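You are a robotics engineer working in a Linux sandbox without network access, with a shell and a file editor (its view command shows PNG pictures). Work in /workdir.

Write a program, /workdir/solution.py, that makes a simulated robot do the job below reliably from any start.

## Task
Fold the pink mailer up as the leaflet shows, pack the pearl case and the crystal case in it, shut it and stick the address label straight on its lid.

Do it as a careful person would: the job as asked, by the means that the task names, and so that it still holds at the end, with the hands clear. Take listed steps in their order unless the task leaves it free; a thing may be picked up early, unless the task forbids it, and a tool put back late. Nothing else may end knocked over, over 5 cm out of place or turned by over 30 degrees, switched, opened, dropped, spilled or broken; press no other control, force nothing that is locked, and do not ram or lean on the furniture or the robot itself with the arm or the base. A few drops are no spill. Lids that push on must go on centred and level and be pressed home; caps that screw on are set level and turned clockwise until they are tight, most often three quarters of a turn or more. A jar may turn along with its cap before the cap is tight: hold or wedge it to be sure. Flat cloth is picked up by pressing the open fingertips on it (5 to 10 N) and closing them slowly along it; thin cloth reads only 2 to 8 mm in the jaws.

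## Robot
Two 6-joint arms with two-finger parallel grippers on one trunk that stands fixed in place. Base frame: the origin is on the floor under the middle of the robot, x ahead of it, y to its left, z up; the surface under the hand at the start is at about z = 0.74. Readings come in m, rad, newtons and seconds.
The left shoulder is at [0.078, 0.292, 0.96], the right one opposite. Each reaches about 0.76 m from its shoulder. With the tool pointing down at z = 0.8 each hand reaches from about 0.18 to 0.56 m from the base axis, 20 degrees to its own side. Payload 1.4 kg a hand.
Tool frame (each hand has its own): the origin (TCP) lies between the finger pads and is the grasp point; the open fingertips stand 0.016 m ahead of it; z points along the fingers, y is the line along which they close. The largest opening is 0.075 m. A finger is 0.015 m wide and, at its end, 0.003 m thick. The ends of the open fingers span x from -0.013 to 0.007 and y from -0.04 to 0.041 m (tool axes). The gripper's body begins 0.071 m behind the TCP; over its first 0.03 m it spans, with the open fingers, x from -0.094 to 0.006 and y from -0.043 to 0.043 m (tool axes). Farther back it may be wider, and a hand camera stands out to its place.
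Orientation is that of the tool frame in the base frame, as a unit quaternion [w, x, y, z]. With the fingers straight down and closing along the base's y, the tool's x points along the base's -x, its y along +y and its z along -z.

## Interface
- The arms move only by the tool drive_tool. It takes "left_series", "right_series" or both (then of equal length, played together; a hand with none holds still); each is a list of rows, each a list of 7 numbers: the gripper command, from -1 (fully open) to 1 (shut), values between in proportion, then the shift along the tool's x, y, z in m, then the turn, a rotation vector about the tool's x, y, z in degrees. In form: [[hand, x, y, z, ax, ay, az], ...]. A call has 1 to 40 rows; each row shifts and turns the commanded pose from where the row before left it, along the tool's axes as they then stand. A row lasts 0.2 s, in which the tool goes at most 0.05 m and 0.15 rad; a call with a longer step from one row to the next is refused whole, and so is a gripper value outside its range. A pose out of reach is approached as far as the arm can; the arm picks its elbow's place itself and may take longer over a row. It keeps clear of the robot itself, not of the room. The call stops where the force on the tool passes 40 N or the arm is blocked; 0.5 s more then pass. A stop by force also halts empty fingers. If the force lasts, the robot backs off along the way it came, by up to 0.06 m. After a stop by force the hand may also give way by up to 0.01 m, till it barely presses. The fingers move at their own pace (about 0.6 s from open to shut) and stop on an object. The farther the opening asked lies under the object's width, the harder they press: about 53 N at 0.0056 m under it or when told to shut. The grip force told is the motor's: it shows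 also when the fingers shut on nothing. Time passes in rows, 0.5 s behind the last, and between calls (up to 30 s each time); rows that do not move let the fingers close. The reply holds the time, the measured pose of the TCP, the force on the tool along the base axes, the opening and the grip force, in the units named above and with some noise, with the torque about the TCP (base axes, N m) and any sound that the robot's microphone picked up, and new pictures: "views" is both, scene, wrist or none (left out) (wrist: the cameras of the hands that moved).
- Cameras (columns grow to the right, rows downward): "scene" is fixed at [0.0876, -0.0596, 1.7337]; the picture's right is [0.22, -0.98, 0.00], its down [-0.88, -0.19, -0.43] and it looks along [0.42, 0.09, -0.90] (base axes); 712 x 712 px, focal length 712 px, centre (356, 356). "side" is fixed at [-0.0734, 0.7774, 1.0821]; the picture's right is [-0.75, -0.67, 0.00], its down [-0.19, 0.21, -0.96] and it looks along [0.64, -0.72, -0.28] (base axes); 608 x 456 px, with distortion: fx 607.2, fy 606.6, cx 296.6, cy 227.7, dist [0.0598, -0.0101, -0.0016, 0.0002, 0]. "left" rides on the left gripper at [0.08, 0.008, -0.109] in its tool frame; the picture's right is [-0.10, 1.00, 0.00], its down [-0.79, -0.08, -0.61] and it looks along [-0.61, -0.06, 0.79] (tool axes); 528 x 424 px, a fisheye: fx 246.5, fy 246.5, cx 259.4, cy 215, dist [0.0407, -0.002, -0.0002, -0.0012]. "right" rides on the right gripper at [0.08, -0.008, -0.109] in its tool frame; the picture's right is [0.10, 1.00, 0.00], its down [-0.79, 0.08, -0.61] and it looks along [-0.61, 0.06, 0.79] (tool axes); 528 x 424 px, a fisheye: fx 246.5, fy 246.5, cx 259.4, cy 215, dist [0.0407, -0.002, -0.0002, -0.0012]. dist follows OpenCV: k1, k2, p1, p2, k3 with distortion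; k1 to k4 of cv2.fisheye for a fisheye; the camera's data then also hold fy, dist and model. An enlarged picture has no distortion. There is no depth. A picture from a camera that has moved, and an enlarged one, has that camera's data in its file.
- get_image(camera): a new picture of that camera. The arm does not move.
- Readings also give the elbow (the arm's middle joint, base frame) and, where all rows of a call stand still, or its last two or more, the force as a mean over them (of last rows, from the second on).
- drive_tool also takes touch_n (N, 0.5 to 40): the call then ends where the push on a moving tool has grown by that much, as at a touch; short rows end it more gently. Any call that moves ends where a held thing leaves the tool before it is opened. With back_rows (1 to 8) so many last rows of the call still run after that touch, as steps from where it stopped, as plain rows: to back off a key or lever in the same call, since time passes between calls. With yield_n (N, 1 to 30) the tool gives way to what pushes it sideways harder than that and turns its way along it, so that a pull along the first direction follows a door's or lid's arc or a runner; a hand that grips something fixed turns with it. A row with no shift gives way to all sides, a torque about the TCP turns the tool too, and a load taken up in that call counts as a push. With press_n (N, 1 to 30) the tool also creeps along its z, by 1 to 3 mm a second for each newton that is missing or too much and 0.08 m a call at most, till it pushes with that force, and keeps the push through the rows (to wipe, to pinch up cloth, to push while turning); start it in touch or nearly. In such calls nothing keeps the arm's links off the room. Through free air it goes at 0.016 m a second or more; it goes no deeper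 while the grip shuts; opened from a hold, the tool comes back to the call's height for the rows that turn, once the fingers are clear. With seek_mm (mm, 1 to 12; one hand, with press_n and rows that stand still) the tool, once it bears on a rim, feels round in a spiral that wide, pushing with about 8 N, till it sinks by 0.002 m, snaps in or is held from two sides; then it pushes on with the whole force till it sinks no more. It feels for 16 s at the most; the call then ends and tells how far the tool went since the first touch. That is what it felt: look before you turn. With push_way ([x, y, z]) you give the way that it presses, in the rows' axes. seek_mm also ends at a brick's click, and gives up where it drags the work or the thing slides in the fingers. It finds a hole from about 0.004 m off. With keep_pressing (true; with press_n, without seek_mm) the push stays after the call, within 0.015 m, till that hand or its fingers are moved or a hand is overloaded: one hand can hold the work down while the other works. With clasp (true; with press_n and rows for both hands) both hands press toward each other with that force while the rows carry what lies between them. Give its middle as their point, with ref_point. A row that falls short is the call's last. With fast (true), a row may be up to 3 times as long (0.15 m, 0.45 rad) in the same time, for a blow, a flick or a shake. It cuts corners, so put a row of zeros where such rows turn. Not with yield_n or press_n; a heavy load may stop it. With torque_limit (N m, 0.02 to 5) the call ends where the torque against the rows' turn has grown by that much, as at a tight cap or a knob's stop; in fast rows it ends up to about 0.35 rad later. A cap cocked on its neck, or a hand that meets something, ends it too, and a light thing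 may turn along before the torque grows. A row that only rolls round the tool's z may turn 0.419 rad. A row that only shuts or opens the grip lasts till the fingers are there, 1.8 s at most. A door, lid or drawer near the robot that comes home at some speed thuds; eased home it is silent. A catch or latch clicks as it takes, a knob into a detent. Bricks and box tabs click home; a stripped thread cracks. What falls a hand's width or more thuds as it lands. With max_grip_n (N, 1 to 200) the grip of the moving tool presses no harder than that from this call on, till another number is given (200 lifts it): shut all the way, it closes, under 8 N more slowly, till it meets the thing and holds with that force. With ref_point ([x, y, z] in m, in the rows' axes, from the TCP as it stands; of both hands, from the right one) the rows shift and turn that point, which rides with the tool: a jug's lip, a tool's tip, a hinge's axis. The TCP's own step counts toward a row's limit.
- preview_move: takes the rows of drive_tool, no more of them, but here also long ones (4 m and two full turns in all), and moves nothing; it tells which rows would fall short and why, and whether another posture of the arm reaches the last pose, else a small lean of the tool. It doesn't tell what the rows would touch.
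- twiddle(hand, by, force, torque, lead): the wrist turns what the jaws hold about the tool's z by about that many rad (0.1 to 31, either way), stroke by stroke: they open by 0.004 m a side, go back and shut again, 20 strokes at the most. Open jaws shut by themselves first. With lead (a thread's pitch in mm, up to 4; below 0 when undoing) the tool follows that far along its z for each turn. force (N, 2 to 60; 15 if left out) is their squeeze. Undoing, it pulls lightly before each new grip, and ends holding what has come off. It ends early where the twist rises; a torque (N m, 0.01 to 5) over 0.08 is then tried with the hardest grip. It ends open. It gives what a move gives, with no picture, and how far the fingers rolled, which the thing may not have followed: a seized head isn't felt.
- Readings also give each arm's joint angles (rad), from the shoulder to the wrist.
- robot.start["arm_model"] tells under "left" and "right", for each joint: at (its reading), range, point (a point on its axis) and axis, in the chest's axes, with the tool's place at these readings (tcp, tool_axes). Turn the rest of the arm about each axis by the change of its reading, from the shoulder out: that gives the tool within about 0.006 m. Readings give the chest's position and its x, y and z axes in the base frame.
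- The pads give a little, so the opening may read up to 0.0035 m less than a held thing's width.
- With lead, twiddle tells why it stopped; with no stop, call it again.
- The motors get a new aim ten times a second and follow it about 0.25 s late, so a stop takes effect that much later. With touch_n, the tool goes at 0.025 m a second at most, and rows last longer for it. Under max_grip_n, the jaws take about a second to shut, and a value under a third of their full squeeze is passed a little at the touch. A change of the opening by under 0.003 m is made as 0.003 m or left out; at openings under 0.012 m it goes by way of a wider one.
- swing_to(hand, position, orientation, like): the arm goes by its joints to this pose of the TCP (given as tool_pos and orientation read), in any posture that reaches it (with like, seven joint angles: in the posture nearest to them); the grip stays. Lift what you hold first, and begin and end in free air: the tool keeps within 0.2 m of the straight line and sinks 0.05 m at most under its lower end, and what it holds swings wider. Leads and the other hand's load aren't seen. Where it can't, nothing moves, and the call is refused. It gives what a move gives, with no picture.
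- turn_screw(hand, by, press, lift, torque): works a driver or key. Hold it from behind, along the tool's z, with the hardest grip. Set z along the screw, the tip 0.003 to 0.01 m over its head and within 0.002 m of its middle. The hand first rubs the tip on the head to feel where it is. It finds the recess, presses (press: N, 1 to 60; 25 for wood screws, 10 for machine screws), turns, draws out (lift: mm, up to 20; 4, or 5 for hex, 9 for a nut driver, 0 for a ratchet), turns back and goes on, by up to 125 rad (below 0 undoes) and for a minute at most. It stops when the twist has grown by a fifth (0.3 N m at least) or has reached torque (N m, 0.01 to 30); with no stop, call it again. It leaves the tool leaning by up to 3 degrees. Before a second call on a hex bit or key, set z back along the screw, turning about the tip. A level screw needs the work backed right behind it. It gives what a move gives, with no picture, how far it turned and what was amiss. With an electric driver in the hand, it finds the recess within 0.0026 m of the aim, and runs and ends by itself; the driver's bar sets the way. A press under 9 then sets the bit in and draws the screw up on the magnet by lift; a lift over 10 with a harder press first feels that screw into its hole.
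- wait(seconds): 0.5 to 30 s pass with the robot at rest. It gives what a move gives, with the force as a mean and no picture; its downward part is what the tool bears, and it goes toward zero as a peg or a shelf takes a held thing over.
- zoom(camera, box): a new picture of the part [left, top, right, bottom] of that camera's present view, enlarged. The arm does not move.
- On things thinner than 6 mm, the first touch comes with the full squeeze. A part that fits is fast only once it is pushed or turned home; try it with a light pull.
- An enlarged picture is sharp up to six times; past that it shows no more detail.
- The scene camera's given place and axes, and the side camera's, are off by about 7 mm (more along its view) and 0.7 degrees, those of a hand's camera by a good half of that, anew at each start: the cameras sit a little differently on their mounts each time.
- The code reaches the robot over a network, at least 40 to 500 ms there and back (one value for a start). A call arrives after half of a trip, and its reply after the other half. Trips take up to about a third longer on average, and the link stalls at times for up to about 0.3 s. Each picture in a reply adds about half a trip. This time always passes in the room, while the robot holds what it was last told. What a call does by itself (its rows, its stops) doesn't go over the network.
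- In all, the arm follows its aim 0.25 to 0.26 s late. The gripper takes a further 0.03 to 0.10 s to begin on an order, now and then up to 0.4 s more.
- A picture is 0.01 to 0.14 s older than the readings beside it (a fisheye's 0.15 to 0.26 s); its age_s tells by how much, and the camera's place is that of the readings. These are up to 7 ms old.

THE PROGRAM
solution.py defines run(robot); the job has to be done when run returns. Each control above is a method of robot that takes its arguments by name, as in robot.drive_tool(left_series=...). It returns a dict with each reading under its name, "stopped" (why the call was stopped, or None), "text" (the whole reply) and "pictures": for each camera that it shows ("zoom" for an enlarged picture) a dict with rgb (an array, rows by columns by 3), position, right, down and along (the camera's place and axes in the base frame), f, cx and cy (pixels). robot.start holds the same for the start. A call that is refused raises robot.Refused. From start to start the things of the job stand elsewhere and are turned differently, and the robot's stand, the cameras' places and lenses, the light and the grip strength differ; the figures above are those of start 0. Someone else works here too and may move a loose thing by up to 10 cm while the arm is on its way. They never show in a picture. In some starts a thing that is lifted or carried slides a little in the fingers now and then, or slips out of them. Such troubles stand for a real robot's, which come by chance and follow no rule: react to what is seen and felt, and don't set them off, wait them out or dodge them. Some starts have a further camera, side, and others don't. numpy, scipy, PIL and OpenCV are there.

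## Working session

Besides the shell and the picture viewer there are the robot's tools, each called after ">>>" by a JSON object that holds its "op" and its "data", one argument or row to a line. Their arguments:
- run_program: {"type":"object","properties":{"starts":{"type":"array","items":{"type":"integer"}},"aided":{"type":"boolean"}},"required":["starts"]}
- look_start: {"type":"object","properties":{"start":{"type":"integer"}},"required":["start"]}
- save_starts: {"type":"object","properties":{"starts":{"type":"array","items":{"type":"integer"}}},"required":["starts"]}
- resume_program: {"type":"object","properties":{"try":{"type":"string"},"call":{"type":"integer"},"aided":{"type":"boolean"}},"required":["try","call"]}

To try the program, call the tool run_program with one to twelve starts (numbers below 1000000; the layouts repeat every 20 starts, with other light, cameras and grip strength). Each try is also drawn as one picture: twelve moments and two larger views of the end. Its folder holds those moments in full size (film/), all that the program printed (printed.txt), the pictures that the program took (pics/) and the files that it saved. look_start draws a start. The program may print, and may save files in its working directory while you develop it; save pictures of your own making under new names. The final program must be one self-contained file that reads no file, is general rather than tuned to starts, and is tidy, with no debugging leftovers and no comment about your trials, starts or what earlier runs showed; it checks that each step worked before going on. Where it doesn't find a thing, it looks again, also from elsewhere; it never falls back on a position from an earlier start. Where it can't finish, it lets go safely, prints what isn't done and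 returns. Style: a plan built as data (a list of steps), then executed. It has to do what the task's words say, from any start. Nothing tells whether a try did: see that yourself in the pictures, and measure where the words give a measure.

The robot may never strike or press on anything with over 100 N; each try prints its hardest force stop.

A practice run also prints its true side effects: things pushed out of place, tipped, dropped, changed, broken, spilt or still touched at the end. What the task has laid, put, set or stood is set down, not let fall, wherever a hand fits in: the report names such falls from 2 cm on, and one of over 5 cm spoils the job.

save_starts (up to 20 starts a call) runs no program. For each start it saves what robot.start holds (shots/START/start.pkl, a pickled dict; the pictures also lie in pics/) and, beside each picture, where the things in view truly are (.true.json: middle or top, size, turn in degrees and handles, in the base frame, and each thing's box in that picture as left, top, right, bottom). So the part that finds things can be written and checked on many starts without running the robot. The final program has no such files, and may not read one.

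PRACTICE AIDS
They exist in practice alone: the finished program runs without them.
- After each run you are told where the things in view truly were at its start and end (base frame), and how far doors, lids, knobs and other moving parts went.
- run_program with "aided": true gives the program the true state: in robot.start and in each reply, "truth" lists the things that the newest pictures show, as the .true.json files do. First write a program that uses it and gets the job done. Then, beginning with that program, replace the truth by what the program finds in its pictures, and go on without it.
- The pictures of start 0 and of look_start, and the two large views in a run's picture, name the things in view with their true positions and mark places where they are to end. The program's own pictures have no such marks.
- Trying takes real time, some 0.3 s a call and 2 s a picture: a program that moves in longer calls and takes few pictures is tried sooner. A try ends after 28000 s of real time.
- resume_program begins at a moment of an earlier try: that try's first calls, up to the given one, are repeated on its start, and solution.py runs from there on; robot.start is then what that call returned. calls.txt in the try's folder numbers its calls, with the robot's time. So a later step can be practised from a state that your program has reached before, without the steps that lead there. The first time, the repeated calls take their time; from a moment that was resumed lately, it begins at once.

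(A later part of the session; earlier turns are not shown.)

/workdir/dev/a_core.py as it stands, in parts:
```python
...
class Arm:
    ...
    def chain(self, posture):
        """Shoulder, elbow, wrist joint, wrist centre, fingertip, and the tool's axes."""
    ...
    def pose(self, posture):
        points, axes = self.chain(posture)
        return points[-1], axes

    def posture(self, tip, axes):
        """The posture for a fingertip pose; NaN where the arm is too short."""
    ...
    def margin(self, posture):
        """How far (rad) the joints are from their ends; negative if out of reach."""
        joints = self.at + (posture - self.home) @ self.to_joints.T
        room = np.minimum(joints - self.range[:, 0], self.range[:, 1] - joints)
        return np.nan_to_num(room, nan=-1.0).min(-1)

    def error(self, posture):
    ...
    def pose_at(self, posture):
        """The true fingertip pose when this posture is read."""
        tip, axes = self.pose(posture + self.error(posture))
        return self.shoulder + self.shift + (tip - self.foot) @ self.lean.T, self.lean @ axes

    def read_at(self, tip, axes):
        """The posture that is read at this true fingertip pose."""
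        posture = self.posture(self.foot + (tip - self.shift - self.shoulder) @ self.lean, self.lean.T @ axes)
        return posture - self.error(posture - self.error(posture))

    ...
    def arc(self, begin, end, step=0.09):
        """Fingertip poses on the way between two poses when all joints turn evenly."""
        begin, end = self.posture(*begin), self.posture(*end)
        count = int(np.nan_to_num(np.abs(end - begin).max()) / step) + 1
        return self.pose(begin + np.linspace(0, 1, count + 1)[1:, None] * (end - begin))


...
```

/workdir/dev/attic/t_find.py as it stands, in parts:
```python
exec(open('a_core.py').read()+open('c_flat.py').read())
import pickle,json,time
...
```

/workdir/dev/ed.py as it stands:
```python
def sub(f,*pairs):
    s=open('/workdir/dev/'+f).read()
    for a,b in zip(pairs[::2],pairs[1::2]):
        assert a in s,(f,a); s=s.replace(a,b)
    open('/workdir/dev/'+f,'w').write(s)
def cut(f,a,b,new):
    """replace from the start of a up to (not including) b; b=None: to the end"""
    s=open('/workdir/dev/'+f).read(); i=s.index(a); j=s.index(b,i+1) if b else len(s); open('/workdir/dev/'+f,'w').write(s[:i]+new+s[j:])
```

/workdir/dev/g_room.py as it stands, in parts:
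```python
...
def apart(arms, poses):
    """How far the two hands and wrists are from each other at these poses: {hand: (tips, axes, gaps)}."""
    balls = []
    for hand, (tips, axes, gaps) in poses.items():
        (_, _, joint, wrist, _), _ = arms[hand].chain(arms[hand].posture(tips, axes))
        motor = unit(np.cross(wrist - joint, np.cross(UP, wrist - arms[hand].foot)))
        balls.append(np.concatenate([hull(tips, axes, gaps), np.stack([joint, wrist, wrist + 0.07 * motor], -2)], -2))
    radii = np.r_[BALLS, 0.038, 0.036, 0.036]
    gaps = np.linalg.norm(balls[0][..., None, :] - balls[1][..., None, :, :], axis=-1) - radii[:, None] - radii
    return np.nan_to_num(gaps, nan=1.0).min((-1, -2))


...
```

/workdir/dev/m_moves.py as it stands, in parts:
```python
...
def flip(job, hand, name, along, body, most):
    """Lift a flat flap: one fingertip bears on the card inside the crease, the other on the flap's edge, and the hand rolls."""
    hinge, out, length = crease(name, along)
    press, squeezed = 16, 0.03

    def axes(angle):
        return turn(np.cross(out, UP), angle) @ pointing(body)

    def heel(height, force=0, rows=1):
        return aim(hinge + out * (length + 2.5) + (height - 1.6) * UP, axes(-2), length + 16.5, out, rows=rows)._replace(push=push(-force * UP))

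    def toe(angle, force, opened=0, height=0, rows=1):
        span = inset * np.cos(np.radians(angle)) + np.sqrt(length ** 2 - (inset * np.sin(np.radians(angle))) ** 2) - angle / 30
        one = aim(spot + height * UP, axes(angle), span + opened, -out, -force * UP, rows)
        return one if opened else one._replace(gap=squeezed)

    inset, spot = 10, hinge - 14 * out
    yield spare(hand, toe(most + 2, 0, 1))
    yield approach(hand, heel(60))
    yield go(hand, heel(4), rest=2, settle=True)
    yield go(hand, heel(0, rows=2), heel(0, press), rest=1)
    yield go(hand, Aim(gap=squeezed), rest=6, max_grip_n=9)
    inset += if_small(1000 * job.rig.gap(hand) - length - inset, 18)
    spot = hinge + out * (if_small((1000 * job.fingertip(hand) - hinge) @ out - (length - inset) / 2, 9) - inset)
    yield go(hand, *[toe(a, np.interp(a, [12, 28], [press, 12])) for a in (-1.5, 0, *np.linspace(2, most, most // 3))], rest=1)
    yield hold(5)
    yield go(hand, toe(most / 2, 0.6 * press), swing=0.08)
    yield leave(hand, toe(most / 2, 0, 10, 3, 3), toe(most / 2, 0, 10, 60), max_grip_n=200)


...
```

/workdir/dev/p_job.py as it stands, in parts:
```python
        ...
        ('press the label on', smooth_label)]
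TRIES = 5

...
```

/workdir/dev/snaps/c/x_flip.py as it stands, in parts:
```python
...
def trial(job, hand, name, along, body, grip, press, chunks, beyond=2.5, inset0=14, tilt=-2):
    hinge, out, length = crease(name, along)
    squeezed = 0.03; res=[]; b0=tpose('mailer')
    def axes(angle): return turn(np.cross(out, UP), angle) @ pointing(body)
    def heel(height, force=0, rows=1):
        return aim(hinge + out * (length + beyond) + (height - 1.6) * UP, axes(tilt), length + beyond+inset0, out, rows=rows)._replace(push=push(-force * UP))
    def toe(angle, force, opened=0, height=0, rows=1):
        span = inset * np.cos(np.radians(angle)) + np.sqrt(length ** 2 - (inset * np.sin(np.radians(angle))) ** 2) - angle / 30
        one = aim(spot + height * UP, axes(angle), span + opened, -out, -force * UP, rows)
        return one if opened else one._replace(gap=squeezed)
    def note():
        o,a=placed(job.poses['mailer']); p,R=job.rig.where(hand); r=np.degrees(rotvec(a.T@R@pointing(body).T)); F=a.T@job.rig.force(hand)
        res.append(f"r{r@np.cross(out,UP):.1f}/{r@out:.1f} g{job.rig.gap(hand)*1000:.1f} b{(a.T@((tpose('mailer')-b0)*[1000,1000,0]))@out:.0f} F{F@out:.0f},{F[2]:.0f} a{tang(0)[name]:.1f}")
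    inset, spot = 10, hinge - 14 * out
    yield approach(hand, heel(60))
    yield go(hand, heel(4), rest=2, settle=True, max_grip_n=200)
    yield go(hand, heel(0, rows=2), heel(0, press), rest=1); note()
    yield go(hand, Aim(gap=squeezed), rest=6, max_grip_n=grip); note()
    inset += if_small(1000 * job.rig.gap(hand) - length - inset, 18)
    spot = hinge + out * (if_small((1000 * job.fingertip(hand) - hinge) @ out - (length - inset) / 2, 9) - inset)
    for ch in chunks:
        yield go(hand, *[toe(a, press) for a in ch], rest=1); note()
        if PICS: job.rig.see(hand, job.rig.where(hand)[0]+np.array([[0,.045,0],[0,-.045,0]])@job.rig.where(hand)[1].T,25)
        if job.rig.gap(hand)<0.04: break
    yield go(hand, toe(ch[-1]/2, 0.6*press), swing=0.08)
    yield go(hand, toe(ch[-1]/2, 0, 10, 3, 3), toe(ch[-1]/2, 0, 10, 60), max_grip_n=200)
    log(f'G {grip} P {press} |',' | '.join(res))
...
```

```bash
cd /workdir/dev && python3 - <<'EOF'
import sys; sys.path.insert(0,'/workdir/dev')
from ed import *
sub('a_core.py',"""        return np.nan_to_num(room, nan=-1.0).min(-1)
""","""        bend = posture[..., 1] - posture[..., 2] - 0.25
        return np.nan_to_num(np.minimum(room.min(-1), bend), nan=-1.0)
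""","How far (rad) the joints are from their ends; negative if out of reach.","How far (rad) the joints are from their ends and the elbow from straight; negative if out of reach.",
"""        begin, end = self.posture(*begin), self.posture(*end)
""","""        begin, end = self.read_at(*begin), self.read_at(*end)
""","return self.pose(begin + np.linspace","return self.pose_at(begin + np.linspace")
sub('g_room.py',"arms[hand].chain(arms[hand].posture(tips, axes))","arms[hand].chain(arms[hand].posture(tips, axes))")
sub('m_moves.py',"length + 16.5, out","length + 9.5, out","press, squeezed = 16, 0.03","press, squeezed = 13, 0.03","inset, spot = 10, hinge - 14 * out","inset, spot = 4, hinge - 7 * out",
"toe(a, np.interp(a, [12, 28], [press, 12]))","toe(a, press)","max_grip_n=9)","max_grip_n=10)")
sub('p_job.py',"TRIES = 5","TRIES = 6")
EOF
grep -n "arc(" *.py | grep -v '^t'; W=230 ./seg 080_start32 325 523 | grep -v '^\[.*\] \. [lr] [LR] .*box [-0-9,]* [-0-9]* t[0-9] *$' | cut -c1-200 | awk 'NR>0' | tail -75
```

```text
a_core.py:195:    def arc(self, begin, end, step=0.09):
b_rig.py:145:        return [Aim(*pose, goal.gap, FREE) for pose in zip(*self.arms[hand].arc(self.aim[hand][:2], goal[:2]))]
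p_job.py:118:        tips, axes = rig.arms[hand].arc(rig.aim[hand][:2], goal[:2], 0.04)
[399] . l L -43,-54,94 e -1,-1,-1 F -0.5,-0.7,-0.5 g24  | box -1,-3,1 0 t0 f=87
[404] look 314,100,-102 d-6,-0,0 e-3,-2,0.4 q0.81 lfe=-0/-11 lbe=97/93
[406] gR -0.8,-0.1,0.0 q0.86
[408] . r R 42,-53,27 e 0,-0,2 F 0.4,-0.3,-0.2 g2  | box -2,1,1 -0 t0 f=90
[411] gL -4.7,-0.4,0.0 q0.79
[413] . l R 43,-53,25 e 1,-0,0 F 1.1,-0.2,5.7 g2 | L -77,-45,21 e -2,-1,-2 F -1.8,-0.4,-0.7 g23  | box -2,1,1 -0 t0 lfe=133
[414] . l R 43,-53,25 e 1,-0,0 F 1.1,0.0,5.8 g2 | L -70,-48,22 e -3,1,-1 F -0.8,1.8,0.2 g12  | box -2,1,1 -0 t0 lfe=162
[416] . l R 43,-53,25 e 1,-0,0 F 0.6,0.0,6.3 g2 | L -100,-49,73 e 2,-3,0 F 0.1,-0.3,-0.6 g44  | box -2,1,1 -0 t0 lfe=96
[417] . r R 40,-53,95 e -2,-1,0 F -0.4,0.4,-0.4 g24 | L -100,-49,73 e 2,-3,0 F -0.7,-0.1,-0.4 g44  | box -3,2,1 -0 t0 f=87
[423] look 314,100,-102 d-0,-0,-0 e-3,-2,0.3 q0.82 lfe=98 lbe=98/93
[423] === step 12 lift the back wall cpu 82
[423] room [   0.314    0.1   -101.723] -> [  0.31   0.06 -78.  ] rating 11
[425] gL -2.7,0.1,0.0 q0.84
[427] . l L -42,-55,26 e -0,-2,1 F 0.4,-0.4,-0.1 g2  | box -3,-2,1 -0 t0 f=90
[430] . l L -41,-53,95 e 1,-1,0 F 0.2,0.3,-1.3 g24  | box -4,1,1 0 t0 f=87
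[435] look 308,62,-78 d-2,2,-0 e-2,-2,-0.1 q0.89 
[437] gL -0.8,-1.5,0.0 q0.84
[439] . l L -45,-53,25 e -3,-1,-0 F -0.5,-0.6,0.2 g2  | box -2,1,1 0 t0 f=89
[443] look 306,61,-78 d-2,-1,0 e-1,-2,0.1 q0.95 
[445] gR -1.5,0.8,0.0 q0.76
[450] . r L -45,-52,24 e -3,-2,-1 F -0.4,0.7,4.9 g2 | R 89,76,21 e -1,-2,-1 F -1.0,1.9,0.4 g2  | box -1,2,1 -0 t0 rbe=89
[451] . r L -45,-52,24 e -2,-2,-1 F -1.6,-1.4,6.7 g2 | R 90,39,30 e 1,-4,-3 F -0.7,2.1,1.3 g2  | box -1,1,2 -1 t1 b=65
[453] . r L -45,-52,24 e -2,-2,-1 F -0.2,0.0,4.7 g2 | R 91,58,31 e 1,-3,-2 F 0.4,-0.4,-0.4 g2  | box -0,2,2 -1 t1 b=34
[454] . r L -45,-52,24 e -2,-2,-1 F -0.9,-0.0,5.4 g2 | R 91,59,90 e 1,-3,-3 F -0.6,-0.6,-0.5 g20  | box -0,2,1 -1 t0 b=32
[458] look 305,60,-78 d-1,-1,-0 e-2,-2,0.7 q0.95 b=32
[458] === step 13 lock the left side wall cpu 89
[458] room [  0.305   0.06  -78.299] -> [  0.36  -0.02 -90.  ] rating 14
[459] . l L 36,-9,24 e -2,-5,-1 F 0.2,-0.1,1.0 g2  | box 89,35,2 -12 t0 b=30
[463] look 355,-21,-89 d-5,-1,1 e-2,-1,0.6 q0.93 
[465] gR -0.2,-0.2,0.0 q0.86
[469] . r L -45,-52,24 e -2,-5,-1 F 0.3,-0.6,1.1 g2 | R 89,30,25 e -1,-1,-1 F -0.1,-1.1,5.1 g2  | box -1,1,1 -1 t0 b=90
[471] . l L -41,-54,95 e 1,-2,-0 F -0.0,-0.1,-1.8 g24 | R 89,29,24 e -1,-2,-2 F 0.7,-2.0,8.6 g2 apart 24 | box -1,1,1 -1 t0 f=87
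[473] . r R 99,32,24 e 0,-2,-2 F 0.5,-0.9,7.5 g2  | box -1,1,1 -1 t0 rbe=63
[476] look 354,-22,-90 d-0,-1,-0 e-2,-2,0.5 q0.78 b=90 rfe=102/97 rbe=65 ri=23/19
[478] gL -3.2,0.6,0.0 q0.70
[480] . -94.0,-1.6,61.6 e 0.4,-1.6,3.0 r 0.1,-0.6,-0.5 F -1,-1,1 g53 box -2.0,1.6,1.0 -0.5 o 89.0 t 7.7 i 39.5 sum 47.2 ears 96.1 92.9 f 86.9 b 90.4
[481] . -79.5,0.2,51.4 e 2.1,0.2,5.0 r 0.7,-1.1,-0.5 F -2,-0,2 g44 box -2.0,1.6,1.0 -0.5 o 90.6 t 25.2 i 55.3 sum 80.5 ears 96.1 93.0 f 86.9 b 90.4
[482] . -75.3,3.0,34.9 e 3.7,3.0,4.9 r 1.1,-1.3,0.2 F -1,1,2 g34 box -1.0,2.5,1.0 -0.5 o 90.5 t 61.6 i 66.1 sum 127.7 ears 96.1 94.3 f 86.9 b 90.4
[483] . -78.9,1.5,30.0 e 2.7,1.5,2.9 r 0.5,-0.9,0.0 F -1,-0,2 g23 box -0.0,1.5,1.0 0.5 o 87.9 t 73.6 i 78.8 sum 152.4 ears 90.6 92.1 f 86.9 b 90.4
[484] . -81.7,0.1,29.7 e 3.8,0.1,2.3 r 0.2,-1.5,-0.1 F 0,-1,-1 g14 box -0.0,0.5,1.0 0.5 o 88.9 t 76.6 i 91.1 sum 167.7 ears 89.6 89.4 f 86.9 b 90.4
[485] . -84.7,1.4,28.7 e 3.8,1.4,2.7 r 0.2,-1.2,0.0 F -0,-1,5 g7 box -0.0,0.5,1.0 0.5 o 89.9 t 71.4 i 108.8 sum 180.2 ears 89.5 89.5 f 86.9 b 90.4
[487] . -82.6,-2.7,41.6 e -0.2,-2.7,-0.4 r -0.5,-0.4,0.0 F 1,-0,-2 g14 box -0.0,-0.5,3.0 1.5 o 88.9 t 60.8 i 103.8 sum 164.6 ears 89.5 89.4 f 86.9 b 90.4
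[488] . -81.7,2.4,46.5 e -1.1,-3.2,-1.4 r -0.4,0.2,0.6 F -1,-1,-1 g30 box -2.0,2.6,2.0 -0.5 o 89.8 t 56.1 i 97.3 sum 153.4 ears 89.5 89.5 f 86.9 b 90.4
[489] . -79.2,10.0,50.9 e -1.1,-1.1,0.7 r -0.2,0.2,0.1 F 0,0,0 g49 box -4.0,6.6,2.0 -2.5 o 88.1 t 56.4 i 84.1 sum 140.5 ears 90.0 90.0 f 86.9 b 90.4
[490] . -77.7,13.6,47.8 e -3.2,-2.5,-2.9 r -0.4,0.2,0.6 F -1,-2,8 g49 box -4.9,9.6,1.0 -4.5 o 90.4 t 60.2 i 88.7 sum 148.9 ears 90.0 90.0 f 86.9 b 90.4
[491] . -77.7,11.5,43.6 e 0.3,-2.2,-2.8 r -0.3,-0.5,-0.3 F -1,-0,1 g58 box -4.9,9.6,1.0 -5.5 o 90.3 t 68.3 i 90.2 sum 158.5 ears 90.0 90.0 f 86.9 b 90.4
[492] . -80.7,9.3,41.7 e 2.6,-4.0,-4.0 r -0.5,-1.2,0.0 F -1,-0,3 g58 box -4.9,9.6,1.0 -5.5 o 89.3 t 74.8 i 98.6 sum 173.4 ears 89.7 89.4 f 86.9 b 90.4
[493] . -81.9,8.4,39.7 e 1.4,-4.9,-5.0 r -0.7,-0.9,0.3 F 1,0,12 g58 box -5.9,9.6,1.0 -5.5 o 89.3 t 74.8 i 98.5 sum 173.3 ears 89.7 89.4 f 86.9 b 90.4
[494] . -83.2,7.7,37.9 e 0.0,-5.6,-6.7 r -0.3,-0.8,0.4 F 2,-1,18 g58 box -5.9,9.6,1.0 -5.5 o 89.3 t 74.9 i 98.5 sum 173.4 ears 89.6 89.4 f 86.9 b 90.4
[495] . -85.3,5.6,36.0 e -2.1,-7.7,-8.6 r -0.8,-0.2,0.5 F 2,-1,24 g59 box -5.9,9.6,1.0 -5.5 o 89.3 t 74.9 i 98.5 sum 173.4 ears 89.6 89.4 f 86.9 b 90.4
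[496] . -78.3,10.9,45.9 e -1.6,-4.4,-2.5 r -0.4,0.3,-0.3 F 1,-2,8 g55 box -5.9,9.6,1.0 -5.5 o 87.6 t 72.5 i 76.0 sum 148.5 ears 89.0 89.4 f 86.9 b 90.4
[497] . -74.8,14.0,49.8 e -0.3,-2.1,-0.9 r -0.1,-0.2,0.2 F -1,-2,8 g49 box -5.9,10.6,1.0 -5.5 o 90.4 t 63.4 i 74.4 sum 137.8 ears 90.1 90.0 f 86.9 b 90.4
[498] . -77.2,10.5,44.3 e 0.7,-3.3,-2.1 r -0.3,-0.6,-0.4 F -0,0,3 g58 box -5.9,11.6,1.0 -5.5 o 87.7 t 66.7 i 85.5 sum 152.2 ears 89.1 90.0 f 86.9 b 90.4
[499] . -81.4,9.4,41.9 e 3.3,-3.8,-3.9 r -0.6,-1.5,0.3 F 0,0,2 g58 box -5.9,11.6,1.0 -5.5 o 89.4 t 74.2 i 99.8 sum 174.0 ears 89.4 89.4 f 86.9 b 90.4
[500] . -83.3,8.8,39.6 e 1.5,-4.4,-5.2 r -0.4,-1.6,0.5 F 1,-1,12 g58 box -5.9,10.6,1.0 -6.5 o 89.4 t 74.2 i 99.7 sum 173.9 ears 89.4 89.4 f 86.9 b 90.4
[501] . -84.4,7.8,37.9 e 0.4,-5.3,-6.8 r -0.6,-1.2,0.5 F 3,-3,19 g58 box -5.9,10.6,1.0 -6.5 o 89.4 t 74.2 i 99.7 sum 173.9 ears 89.4 89.4 f 86.9 b 90.4
[502] . -86.1,5.9,35.9 e -1.4,-7.3,-8.9 r -0.8,-0.7,0.5 F 2,-3,25 g58 box -5.9,10.6,1.0 -6.5 o 89.4 t 74.2 i 99.7 sum 173.9 ears 89.4 89.4 f 86.9 b 90.4
[503] . -77.8,12.5,46.7 e -1.2,-2.8,-1.7 r -0.3,0.8,-0.4 F 1,-0,6 g55 box -5.9,11.6,1.0 -6.5 o 87.7 t 69.8 i 76.0 sum 145.8 ears 89.0 89.4 f 86.9 b 90.4
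[504] . -76.5,14.8,50.1 e -2.0,-1.3,-0.6 r 0.1,-0.1,0.5 F -0,-2,8 g49 box -6.9,11.6,1.0 -6.5 o 88.1 t 64.6 i 73.1 sum 137.7 ears 89.1 89.4 f 86.9 b 90.4
[505] . -76.7,12.2,44.1 e 1.2,-1.6,-2.3 r -0.2,-0.6,-0.5 F -1,0,2 g58 box -6.9,12.6,1.0 -6.5 o 87.9 t 65.5 i 84.9 sum 150.4 ears 89.1 89.4 f 86.9 b 90.4
[506] . -79.6,11.0,41.8 e 2.7,-2.4,-3.8 r -0.4,-1.0,-0.0 F 1,0,4 g58 box -6.9,12.6,1.0 -6.5 o 88.8 t 71.2 i 92.8 sum 164.0 ears 89.2 89.4 f 86.9 b 90.4
[507] . -80.5,10.1,39.0 e 1.7,-3.3,-5.6 r -0.7,-0.7,-0.2 F 1,0,10 g59 box -6.9,12.6,1.0 -6.5 o 88.8 t 81.2 i 83.7 sum 164.9 ears 89.2 89.4 f 86.9 b 90.4
[508] . -81.8,9.6,38.0 e 0.4,-3.8,-6.6 r -0.6,-0.8,-0.4 F 2,2,17 g58 box -6.9,12.6,1.0 -6.5 o 88.9 t 82.3 i 83.0 sum 165.3 ears 89.2 89.4 f 86.9 b 90.4
[509] . -84.2,7.7,35.1 e -2.0,-5.7,-9.5 r -1.0,-0.4,-0.4 F 3,1,26 g58 box -6.9,12.6,1.0 -6.5 o 88.9 t 83.7 i 81.8 sum 165.5 ears 89.3 89.4 f 86.9 b 90.4
[510] . -77.9,11.6,46.2 e -1.2,-3.7,-2.2 r -0.2,0.8,-0.4 F 2,-2,8 g55 box -6.9,11.6,1.0 -6.5 o 87.7 t 74.3 i 70.4 sum 144.7 ears 89.0 89.4 f 86.9 b 90.4
[511] . -74.7,14.1,49.3 e -0.1,-2.0,-1.4 r -0.1,0.1,0.2 F -2,-2,7 g50 box -6.9,12.6,1.0 -6.5 o 90.5 t 73.9 i 63.6 sum 137.5 ears 90.1 90.0 f 86.9 b 90.4
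[512] . -77.3,11.4,44.3 e 0.6,-2.4,-2.1 r -0.2,-0.5,-0.4 F -1,1,2 g58 box -6.9,12.6,1.0 -6.5 o 87.8 t 70.0 i 79.5 sum 149.5 ears 89.0 90.0 f 86.9 b 90.4
[513] . -81.1,9.9,40.8 e 5.1,-3.2,-5.2 r -1.1,-1.8,-0.2 F 0,1,2 g58 box -6.9,12.6,1.0 -7.5 o 89.1 t 77.9 i 93.1 sum 171.0 ears 89.4 89.4 f 86.9 b 90.4
[514] . -80.3,8.8,37.0 e 5.9,-4.4,-7.9 r -1.4,-1.9,-0.8 F 1,3,13 g57 box -6.9,12.6,1.0 -7.5 o 89.2 t 74.4 i 96.6 sum 171.0 ears 89.3 89.4 f 86.9 b 90.4
[515] . -81.1,7.0,32.6 e 5.2,-6.2,-12.3 r -2.1,-2.0,-1.2 F 1,2,19 g57 box -6.9,12.6,1.0 -7.5 o 89.2 t 71.7 i 99.2 sum 170.9 ears 89.3 89.4 f 86.9 b 90.4
[516] . -81.5,5.6,30.6 e 4.8,-7.5,-14.3 r -2.8,-2.0,-1.3 F 2,5,24 g56 box -6.9,12.6,1.0 -6.5 o 89.2 t 69.3 i 101.4 sum 170.7 ears 89.3 89.4 f 86.9 b 90.4
[517] . -73.6,9.5,43.5 e 3.0,-5.8,-5.0 r -1.7,-0.5,-1.1 F 3,0,2 g54 box -7.9,12.6,1.0 -7.5 o 87.4 t 63.4 i 76.5 sum 139.9 ears 88.8 89.4 f 86.9 b 90.4
[518] . l R 98,32,24 e -0,-2,-2 F -0.1,-0.3,6.4 g2 | L -74,12,88 e 1,-0,-1 F 0.5,-0.0,-0.3 g54  | box -8,13,1 -7 t0 lbe=89 lfe=85 li=64 lo=52 lt=48 rbe=55 ri=19
[522] look 365,-17,-97 d10,5,-7 e-2,-3,0.4 q0.72 f=81 lbe=94/89 lo=52 lt=38 li=72 rfe=101/97 rbe=58/55
[522] TROUBLE the left wall has not clicked home
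```

```bash
cd /workdir/dev && W=230 ./seg 080_start32 523 550 | cut -c1-175; W=230 ./seg 080_start32 630 655 | cut -c1-175; head -12 ../runs/080_start32/log.txt | cut -c1-200
```

```text
[525] look 365,-16,-97 d0,0,0 e-2,-2,0.4 q0.72 b=90 lbe=94/89 lo=53 lt=38 li=72
[526] . r R 98,32,24 e -1,-1,-2 F -0.5,-0.7,7.4 g2  | box -3,2,2 -0 t0 f=80 rbe=62
[529] look 365,-17,-97 d-0,-0,-0 e-2,-3,0.1 q0.72 b=90 lbe=94/89 rbe=64 ri=25/19
[531] gL -4.4,-0.6,0.0 q0.61
[532] . l R 98,33,24 e -1,-1,-2 F 1.0,0.2,6.7 g2 | L -209,-1,8 e 1,-1,1 F 0.2,0.1,0.7 g0  | box -3,2,2 -0 t0 
[533] . l R 98,33,24 e -1,-1,-2 F -0.4,-0.3,6.2 g2 | L -95,-2,58 e -1,-2,-0 F -0.7,0.2,-0.3 g53  | box -3,2,2 -0 t0 lo=59
[534] . l R 98,33,24 e -1,-1,-2 F -0.5,0.1,6.4 g2 | L -82,-1,47 e -1,-1,0 F -1.2,-0.4,0.9 g44  | box -3,2,1 -0 t0 lfe=87 lo=77
[535] . -77.6,0.4,31.7 e 1.5,0.4,1.7 r 0.2,-0.6,-0.3 F -1,0,0 g32 box -2.9,1.8,1.0 -0.1 o 86.6 t 55.8 i 81.0 sum 136.8 ears 88.7 89.4 f 80.3 b 90.4
[536] . -79.2,-0.1,30.1 e 2.5,-0.1,3.0 r 0.2,-0.4,-0.5 F 0,1,-0 g25 box -1.9,2.0,1.0 -0.1 o 88.1 t 63.4 i 87.1 sum 150.5 ears 89.0 89.4 f 80.3 b 90.4
[537] . -83.5,0.1,30.1 e 2.0,0.1,2.6 r 0.3,-0.6,-0.7 F -0,0,1 g13 box -1.9,2.0,1.0 -0.1 o 89.2 t 69.0 i 100.5 sum 169.5 ears 89.3 89.4 f 80.3 b 90.4
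[538] . -86.1,0.7,28.8 e 2.4,0.7,2.8 r 0.3,-0.8,-0.4 F -1,-1,2 g7 box -1.9,2.0,1.0 -0.1 o 89.9 t 70.9 i 109.2 sum 180.1 ears 89.9 89.5 f 80.3 b 90.4
[540] . -82.5,-2.0,41.7 e 1.3,-2.0,-0.3 r -0.6,-0.5,-0.4 F -1,1,-3 g14 box -2.8,0.8,3.0 -0.1 o 88.9 t 64.3 i 99.2 sum 163.5 ears 89.2 89.4 f 80.3 b 90.4
[541] . -83.1,2.6,47.1 e -1.1,-3.0,-0.7 r -0.4,0.4,0.0 F 0,2,-1 g30 box -4.1,3.7,2.0 -1.1 o 89.4 t 61.7 i 92.0 sum 153.7 ears 89.4 89.4 f 80.3 b 90.4
[542] . -79.1,10.0,51.1 e 0.4,-1.0,0.9 r 0.1,0.2,0.2 F 0,-0,0 g48 box -4.3,5.7,1.0 -3.1 o 86.6 t 60.1 i 78.3 sum 138.4 ears 88.8 89.4 f 80.3 b 90.4
[543] . -77.1,12.5,48.2 e -1.2,-3.5,-2.5 r -0.5,0.3,0.1 F -1,-1,7 g51 box -5.7,8.6,1.0 -4.1 o 88.4 t 64.1 i 82.3 sum 146.4 ears 89.2 89.4 f 80.3 b 90.4
[544] . -77.8,10.1,43.8 e 1.6,-3.6,-2.7 r -0.6,-0.5,-0.7 F -1,1,2 g58 box -5.7,8.6,1.0 -5.1 o 88.4 t 71.3 i 86.4 sum 157.7 ears 89.2 89.4 f 80.3 b 90.4
[545] . -79.9,9.5,42.1 e 4.7,-3.8,-3.6 r -1.0,-1.6,0.0 F 1,-1,2 g58 box -5.7,8.6,1.0 -5.1 o 89.2 t 77.4 i 94.1 sum 171.5 ears 89.3 89.4 f 80.3 b 90.4
[546] . -81.3,8.0,39.0 e 3.3,-5.3,-5.6 r -0.9,-1.3,0.2 F 3,-2,12 g59 box -5.7,8.6,1.0 -5.1 o 89.2 t 77.4 i 94.1 sum 171.5 ears 89.3 89.4 f 80.3 b 90.4
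[547] . -82.8,6.7,36.9 e 1.8,-6.6,-7.7 r -0.8,-1.2,0.2 F 4,-3,21 g59 box -5.7,8.6,1.0 -5.1 o 89.2 t 77.4 i 94.1 sum 171.5 ears 89.3 89.4 f 80.3 b 90.4
[548] . -84.8,4.3,33.4 e -0.2,-9.0,-11.3 r -1.4,-0.9,0.2 F 5,-4,26 g59 box -5.7,8.6,1.0 -5.1 o 89.1 t 77.4 i 94.1 sum 171.5 ears 89.3 89.4 f 80.3 b 90.4
[549] . -77.3,12.2,46.8 e 0.8,-3.1,-1.6 r -0.5,0.1,-0.6 F 1,0,6 g53 box -6.7,8.4,1.0 -5.1 o 87.9 t 74.8 i 72.9 sum 147.7 ears 89.1 89.4 f 80.3 b 90.4
[550] . -75.9,13.7,49.1 e -0.0,-2.4,-1.5 r -0.4,0.1,0.0 F -2,-3,9 g50 box -6.8,9.4,1.0 -5.1 o 87.5 t 70.3 i 69.7 sum 140.0 ears 89.0 89.4 f 80.3 b 90.4
[631] look 388,-10,-112 d0,0,0 e-3,-3,0.7 q0.75 b=90 lbe=94/89 lo=52 lt=43 li=69 rfe=102/96 rbe=62/54
[632] . r R 98,32,24 e -1,-1,-2 F -1.6,-0.5,5.6 g2  | box -3,2,2 -1 t1 rbe=62
[635] look 388,-10,-113 d0,-0,-0 e-3,-2,0.2 q0.75 b=90 lbe=94/89 rfe=103/96 rbe=69/62
[637] gL -4.7,-1.1,0.0 q0.62
[638] . l R 98,33,24 e -0,-1,-2 F -0.6,-0.0,3.6 g2 | L -210,3,9 e 0,3,2 F 0.9,0.4,0.2 g0  | box -3,2,2 -0 t1 
[639] . l R 98,33,24 e -0,-1,-2 F -1.5,0.8,4.8 g2 | L -94,1,61 e 0,1,2 F -1.2,0.9,-0.9 g53  | box -3,2,2 -0 t1 lo=60
[640] . l R 98,33,24 e -0,-1,-2 F -0.7,0.1,4.6 g2 | L -82,3,49 e 0,3,2 F -1.9,-0.2,0.6 g44  | box -3,2,2 -0 t0 lfe=86 lo=78
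[641] . -77.6,3.1,34.6 e 1.4,3.1,4.5 r 0.5,-0.9,-0.3 F -0,1,1 g32 box -2.6,1.7,1.0 -0.2 o 86.2 t 48.0 i 84.6 sum 132.6 ears 88.5 89.4 f 78.8 b 90.5
[642] . -78.6,2.7,30.4 e 3.0,2.7,3.4 r 0.5,-0.8,-0.3 F -1,-0,0 g24 box -2.6,1.7,1.0 -0.2 o 88.2 t 60.5 i 89.1 sum 149.6 ears 89.1 89.4 f 78.8 b 90.5
[643] . -82.3,2.0,30.2 e 3.2,2.0,2.7 r 0.2,-0.8,-0.5 F 1,-2,1 g16 box -1.3,1.1,2.0 -0.2 o 89.1 t 63.5 i 101.0 sum 164.5 ears 89.2 89.4 f 78.8 b 90.5
[644] !! ['stopped in row 4 (left hand): the held thing left the tool; the commanded pose is now the measured one']
[645] . -86.0,1.6,28.6 e 2.5,1.6,2.6 r 0.5,-0.5,-0.0 F 1,-2,8 g7 box -2.2,0.7,1.0 -0.2 o 90.0 t 66.4 i 113.6 sum 180.0 ears 89.9 89.6 f 78.8 b 90.5
[647] . -81.8,-1.9,40.2 e 2.1,-1.9,-1.8 r -0.2,-0.7,-0.2 F -0,-0,-1 g14 box -2.2,0.7,4.0 0.8 o 89.0 t 63.8 i 101.2 sum 165.0 ears 89.3 89.4 f 78.8 b 90.5
[648] . -82.9,4.9,47.7 e -0.9,-0.7,-0.1 r -0.2,0.1,0.6 F -1,-1,-1 g30 box -3.4,3.5,3.0 -1.2 o 88.3 t 60.8 i 93.6 sum 154.4 ears 89.1 89.4 f 78.8 b 90.5
[649] . -80.5,11.4,50.1 e -1.0,0.3,-0.1 r -0.2,0.4,0.3 F 0,-1,0 g48 box -4.5,6.3,2.0 -3.2 o 87.3 t 60.2 i 83.8 sum 144.0 ears 88.9 89.4 f 78.8 b 90.5
[650] . -77.4,13.0,46.5 e -1.5,-3.1,-4.2 r -0.8,0.2,0.7 F 0,-0,5 g51 box -5.3,8.1,1.0 -4.2 o 89.3 t 63.0 i 88.3 sum 151.3 ears 89.3 89.5 f 78.8 b 90.5
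[651] . -79.5,11.7,42.1 e -0.1,-2.0,-4.3 r -0.9,-0.3,0.1 F -0,-1,3 g58 box -5.3,8.1,1.0 -4.2 o 88.8 t 75.3 i 88.0 sum 163.3 ears 89.2 89.5 f 78.8 b 90.5
[652] . -80.8,11.6,40.8 e 3.8,-1.7,-4.9 r -0.4,-1.5,0.5 F 1,-2,4 g58 box -5.7,9.0,1.0 -4.2 o 89.3 t 76.0 i 96.4 sum 172.4 ears 89.5 89.4 f 78.8 b 90.5
[653] . -80.9,9.2,37.8 e 3.7,-4.1,-6.8 r -0.3,-1.4,0.5 F 3,-1,12 g59 box -5.7,9.0,1.0 -4.2 o 89.2 t 76.1 i 96.4 sum 172.5 ears 89.5 89.4 f 78.8 b 90.5
[654] . -81.4,6.5,35.0 e 3.2,-6.8,-9.6 r -0.6,-0.9,0.8 F 3,-3,20 g59 box -5.7,9.0,1.0 -4.2 o 89.2 t 76.1 i 96.3 sum 172.4 ears 89.5 89.4 f 78.8 b 90.5
[655] . -82.4,3.6,30.4 e 2.2,-9.7,-14.2 r -1.2,-0.9,0.6 F 3,-1,22 g59 box -5.7,9.0,1.0 -4.2 o 89.2 t 76.1 i 96.3 sum 172.4 ears 89.5 89.4 f 78.8 b 90.5
[0] === step 0 measure the arms against the mailer cpu 0
[4] blank scene [  0.2716  -0.0559 -55.3488] 0.81409725942782
[46] calibration [  0.2744  -0.0588 -55.5601] [0.5 0.8 1.3 3.8 1.2 0.7 1.4 0.5 1.2 2.1 1.3 1.8 1.2 1.2] [5, 5] [array([-0.1, -0.4, -0.2,  0.8,  0.1, -0.6]), array([ 0.1, -0.1, -0.2, -3. ,  0.5, -1.2])
[47] camera side 225 [-0.009  -0.0103 -0.0091]
[48] camera scene 247 [ 0.0057 -0.0116 -0.0006]
[48] === step 1 look round cpu 3
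[63]   at cryst n12 e-4,-2,0.8 q0.93
[63]   at label n12 e0,1,-0.0 q0.95
[63]   at pearl n12 e-3,-3,-0.6 q0.89
[69]   look 274,-59,-56 d-0,-0,0 e-2,-1,0.5 q0.87 
[69] === step 2 loosen the left inner wall cpu 9
[69]   room [  0.274  -0.059 -55.528] -> [  0.29   0.   -96.  ] rating 14
```

```bash
cd /workdir/dev && cat lk.py; python3 lk.py 080; for r in 21 28 37 38; do echo $r; awk '/step 13/{f=1} /step 14/{f=0} f' ../runs/080_start$r/log.txt | grep ' o \| gL' | sed -n '2p;8,14p' | sed 's/\]  */] /; s/ r [-0-9.,]*//; s/ ears.*//' | cut -c1-150; done
```

```text
import glob,re,sys
for f in sorted(sum([glob.glob('../runs/'+a+'*/log.txt') for a in sys.argv[1:]],[])):
    L=open(f).read().split('\n'); step=None; out=[]
    for i,l in enumerate(L):
        m=re.search(r'=== step (\d+) (.*) cpu',l)
        if m:
            if out: print(f[8:20],step[9:10],' '.join(out)); out=[]
            step=m[2]
        if step and 'lock the' in step:
            m=re.search(r'\. (-?[\d.]+),(-?[\d.]+),([\d.]+) e (\S+) r (\S+) F (\S+) g(\d+) box (\S+) (\S+) o (\S+) t (\S+) i (\S+)',l)
            if m and int(m[7])>=56 and float(m[3])<43:
                F=float(m[6].split(',')[2]); o,t,ii=map(float,m.group(10,11,12))
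                if F>8:
                    import numpy as np
                    a=np.radians(np.cumsum([o,t,ii])); x=92+np.cos(a)@[54.6,5.8,52]
                    rel=abs(float(m[1])-float(m[8].split(',')[0]))
                    out.append(f"[{rel:.0f} F{F:.0f} t{t:.0f} x{x:.1f}]"+('**' if t>78 else ''))
    if out: print(f[8:20],step[9:10],' '.join(out))
080_start21/ l [82 F14 t68 x86.7] [82 F20 t70 x86.6] [83 F24 t91 x86.6]**
080_start21/ r [82 F12 t85 x86.7]**
080_start28/ l [81 F13 t86 x86.6]**
080_start28/ r [79 F9 t63 x82.0] [79 F16 t73 x82.3] [81 F23 t73 x82.3]
080_start32/ l [76 F12 t75 x80.4] [77 F18 t75 x80.5] [79 F24 t75 x80.5] [77 F12 t74 x80.9] [78 F19 t74 x80.9] [80 F25 t74 x80.9] [74 F10 t81 x72.8]** [75 F17 t82 x73.2]** [77 F26 t84 x73.3]** [73 F13 t74 x78.3] [74 F19 t72 x78.3] [75 F24 t69 x78.2] [76 F12 t77 x78.7] [77 F21 t77 x78.7] [79 F26 t77 x78.7] [74 F12 t77 x79.1] [75 F20 t77 x79.1] [77 F25 t77 x79.1] [72 F12 t78 x71.3]** [73 F17 t78 x71.7]** [74 F23 t78 x71.8]** [72 F10 t75 x79.7] [73 F17 t73 x79.8] [73 F24 t70 x79.2] [74 F13 t76 x79.7] [75 F21 t76 x79.7] [77 F24 t76 x79.7] [72 F10 t74 x78.6] [73 F16 t72 x78.6] [73 F24 t70 x78.6] [70 F10 t63 x69.3] [69 F16 t63 x70.0] [70 F24 t62 x70.6] [69 F11 t61 x71.8] [69 F17 t61 x71.9] [70 F24 t60 x71.8] [75 F12 t76 x79.6] [76 F20 t76 x79.6] [77 F22 t76 x79.6] [74 F11 t76 x79.9] [75 F19 t76 x79.8] [76 F23 t76 x79.8] [72 F11 t83 x73.1]** [72 F17 t86 x73.5]** [73 F23 t88 x73.6]** [72 F13 t75 x79.1] [72 F20 t73 x79.3] [72 F24 t70 x78.6] [75 F13 t74 x81.4] [76 F20 t74 x81.4] [76 F26 t74 x81.4] [74 F15 t77 x79.3] [74 F22 t77 x79.3] [74 F26 t77 x79.3] [72 F11 t80 x73.7]** [72 F16 t83 x74.0]** [72 F23 t84 x74.1]** [71 F12 t74 x78.7] [71 F21 t72 x78.6] [71 F25 t69 x78.5]
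080_start37/ l [80 F12 t72 x85.3] [82 F18 t72 x85.3] [83 F23 t72 x85.2] [80 F9 t86 x86.7]**
080_start37/ r [80 F11 t85 x86.7]**
080_start38/ l [82 F11 t84 x86.6]**
080_start38/ r [82 F11 t84 x86.7]**
21
[512] . -81.0,1.6,50.1 e 0.6,1.6,3.6 F -2,1,2 g44 box 0.6,0.3,1.0 0.5 o 82.2 t 11.2 i 80.4 sum 91.6
[520] . -83.6,5.3,47.6 e -1.8,-0.3,-0.2 F 0,-1,0 g30 box 0.6,0.3,2.0 0.5 o 88.7 t 37.1 i 116.0 sum 153.1
[521] . -81.4,10.5,48.6 e -2.2,-0.6,-1.7 F 1,-0,1 g48 box -1.4,4.4,2.0 -1.5 o 90.4 t 41.0 i 112.2 sum 153.2
[522] . -79.1,14.1,47.6 e -3.4,-1.9,-3.1 F -1,1,5 g51 box -2.4,7.4,1.0 -3.5 o 90.5 t 44.9 i 108.7 sum 153.6
[523] . -80.7,13.5,44.9 e -1.5,-0.3,-1.5 F -2,-1,5 g58 box -2.4,7.4,1.0 -3.5 o 90.4 t 52.5 i 112.9 sum 165.4
[524] . -82.8,13.7,43.8 e 1.6,0.4,-1.8 F 1,1,5 g58 box -3.4,8.4,1.0 -4.5 o 90.5 t 56.7 i 122.8 sum 179.5
[525] . -85.1,13.5,41.5 e -0.6,0.2,-3.1 F 2,-0,14 g58 box -3.4,8.4,1.0 -4.5 o 90.2 t 67.8 i 112.3 sum 180.1
[526] . -85.4,12.7,40.5 e -0.9,-0.6,-4.2 F 1,-2,20 g58 box -3.4,8.4,1.0 -4.5 o 90.1 t 69.8 i 110.3 sum 180.1
28
[418] . -93.3,-0.7,58.7 e 1.1,-0.7,0.1 F -2,-1,3 g53 box 0.5,2.2,1.0 0.5 o 88.3 t 8.2 i 41.6 sum 49.8
[425] . -82.3,-1.2,38.5 e 1.5,-1.2,-3.5 F 1,0,-2 g14 box 0.5,1.2,2.0 1.5 o 89.5 t 43.3 i 119.9 sum 163.2
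[426] . -83.2,4.6,45.0 e -1.3,-1.1,-2.9 F -0,0,-0 g30 box -0.5,3.2,2.0 -0.5 o 89.4 t 39.5 i 113.7 sum 153.2
[427] . -81.3,10.6,48.5 e -1.9,-0.4,-1.8 F 1,1,-1 g48 box -1.5,6.2,2.0 -1.5 o 90.3 t 43.4 i 107.8 sum 151.2
[428] . -78.7,13.8,46.8 e -2.9,-2.2,-3.9 F -0,1,5 g51 box -2.4,8.2,1.0 -3.5 o 90.3 t 48.2 i 105.0 sum 153.2
[429] . -79.8,13.0,43.4 e -0.5,-0.7,-3.0 F -1,-1,5 g58 box -2.4,8.2,1.0 -3.5 o 90.4 t 55.5 i 109.7 sum 165.2
[430] . -82.6,13.4,41.8 e 2.0,0.1,-3.8 F 2,-0,5 g58 box -2.4,8.2,1.0 -3.5 o 90.4 t 64.0 i 115.8 sum 179.8
[431] . -83.2,12.2,38.5 e 1.3,-1.1,-6.2 F 1,-2,13 g59 box -2.4,8.2,1.0 -3.5 o 90.0 t 85.7 i 94.7 sum 180.4
37
[611] . -93.2,1.4,60.8 e 1.2,1.4,2.2 F -1,-2,1 g53 box -0.7,1.4,2.0 0.6 o 89.1 t 8.0 i 38.9 sum 46.9
[618] . -82.5,-0.5,40.7 e 0.7,-0.5,-1.3 F 0,0,-2 g14 box 0.4,-1.6,3.0 1.6 o 89.1 t 54.0 i 110.1 sum 164.1
[619] . -82.8,4.6,47.3 e -1.5,-1.0,-0.5 F 0,-1,0 g30 box -0.7,1.4,3.0 0.6 o 89.9 t 49.3 i 102.7 sum 152.0
[620] . -79.0,12.2,51.1 e -0.2,1.1,0.8 F -1,0,0 g48 box -2.8,5.4,2.0 -2.4 o 89.0 t 49.2 i 89.7 sum 138.9
[621] . -77.9,13.3,48.2 e -2.6,-2.8,-2.5 F -0,-0,3 g49 box -3.8,7.3,1.0 -3.4 o 90.3 t 54.9 i 92.0 sum 146.9
[622] . -78.5,11.3,44.0 e 0.2,-2.4,-2.5 F -1,-1,4 g58 box -3.8,7.3,1.0 -3.4 o 89.6 t 60.2 i 98.3 sum 158.5
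[623] . -82.0,10.6,42.4 e 2.0,-2.7,-3.2 F -1,-1,3 g58 box -3.8,7.3,1.0 -3.4 o 89.9 t 67.5 i 110.8 sum 178.3
[624] . -83.5,10.1,39.6 e 0.4,-3.2,-5.1 F 1,-0,12 g58 box -3.8,7.3,1.0 -3.4 o 89.7 t 72.0 i 106.7 sum 178.7
38
[593] . -92.9,-0.1,61.0 e 1.5,-0.1,2.4 F -1,0,3 g53 box -0.8,2.1,1.0 -0.2 o 85.6 t 10.3 i 46.6 sum 56.9
[601] . -84.3,-0.6,40.1 e 0.8,-0.6,-1.9 F -0,-0,-2 g14 box 0.2,1.1,2.0 2.8 o 89.4 t 41.0 i 119.7 sum 160.7
[602] . -86.2,4.5,46.0 e -2.9,-1.2,-1.8 F -1,-0,-1 g30 box -0.8,3.1,2.0 0.8 o 89.3 t 38.4 i 115.0 sum 153.4
[603] . -82.4,10.9,50.0 e -1.6,-0.2,-0.2 F 1,0,0 g48 box -1.8,6.1,1.0 -0.2 o 89.2 t 41.1 i 102.2 sum 143.3
[604] . -80.2,13.4,47.0 e -2.9,-2.6,-3.7 F -1,-4,9 g48 box -2.8,8.1,1.0 -2.2 o 90.5 t 53.3 i 99.6 sum 152.9
[605] . -81.7,12.9,43.7 e -1.1,-0.8,-2.8 F -1,1,3 g58 box -2.8,8.1,1.0 -2.2 o 90.4 t 51.0 i 114.5 sum 165.5
[606] . -83.3,12.9,42.9 e 2.6,-0.4,-2.7 F 1,1,3 g58 box -2.8,8.1,1.0 -2.2 o 90.5 t 56.6 i 122.4 sum 179.0
[607] . -84.7,11.5,38.3 e 1.3,-1.8,-6.3 F 1,0,11 g58 box -2.8,8.1,1.0 -2.2 o 89.6 t 84.5 i 95.9 sum 180.4
```

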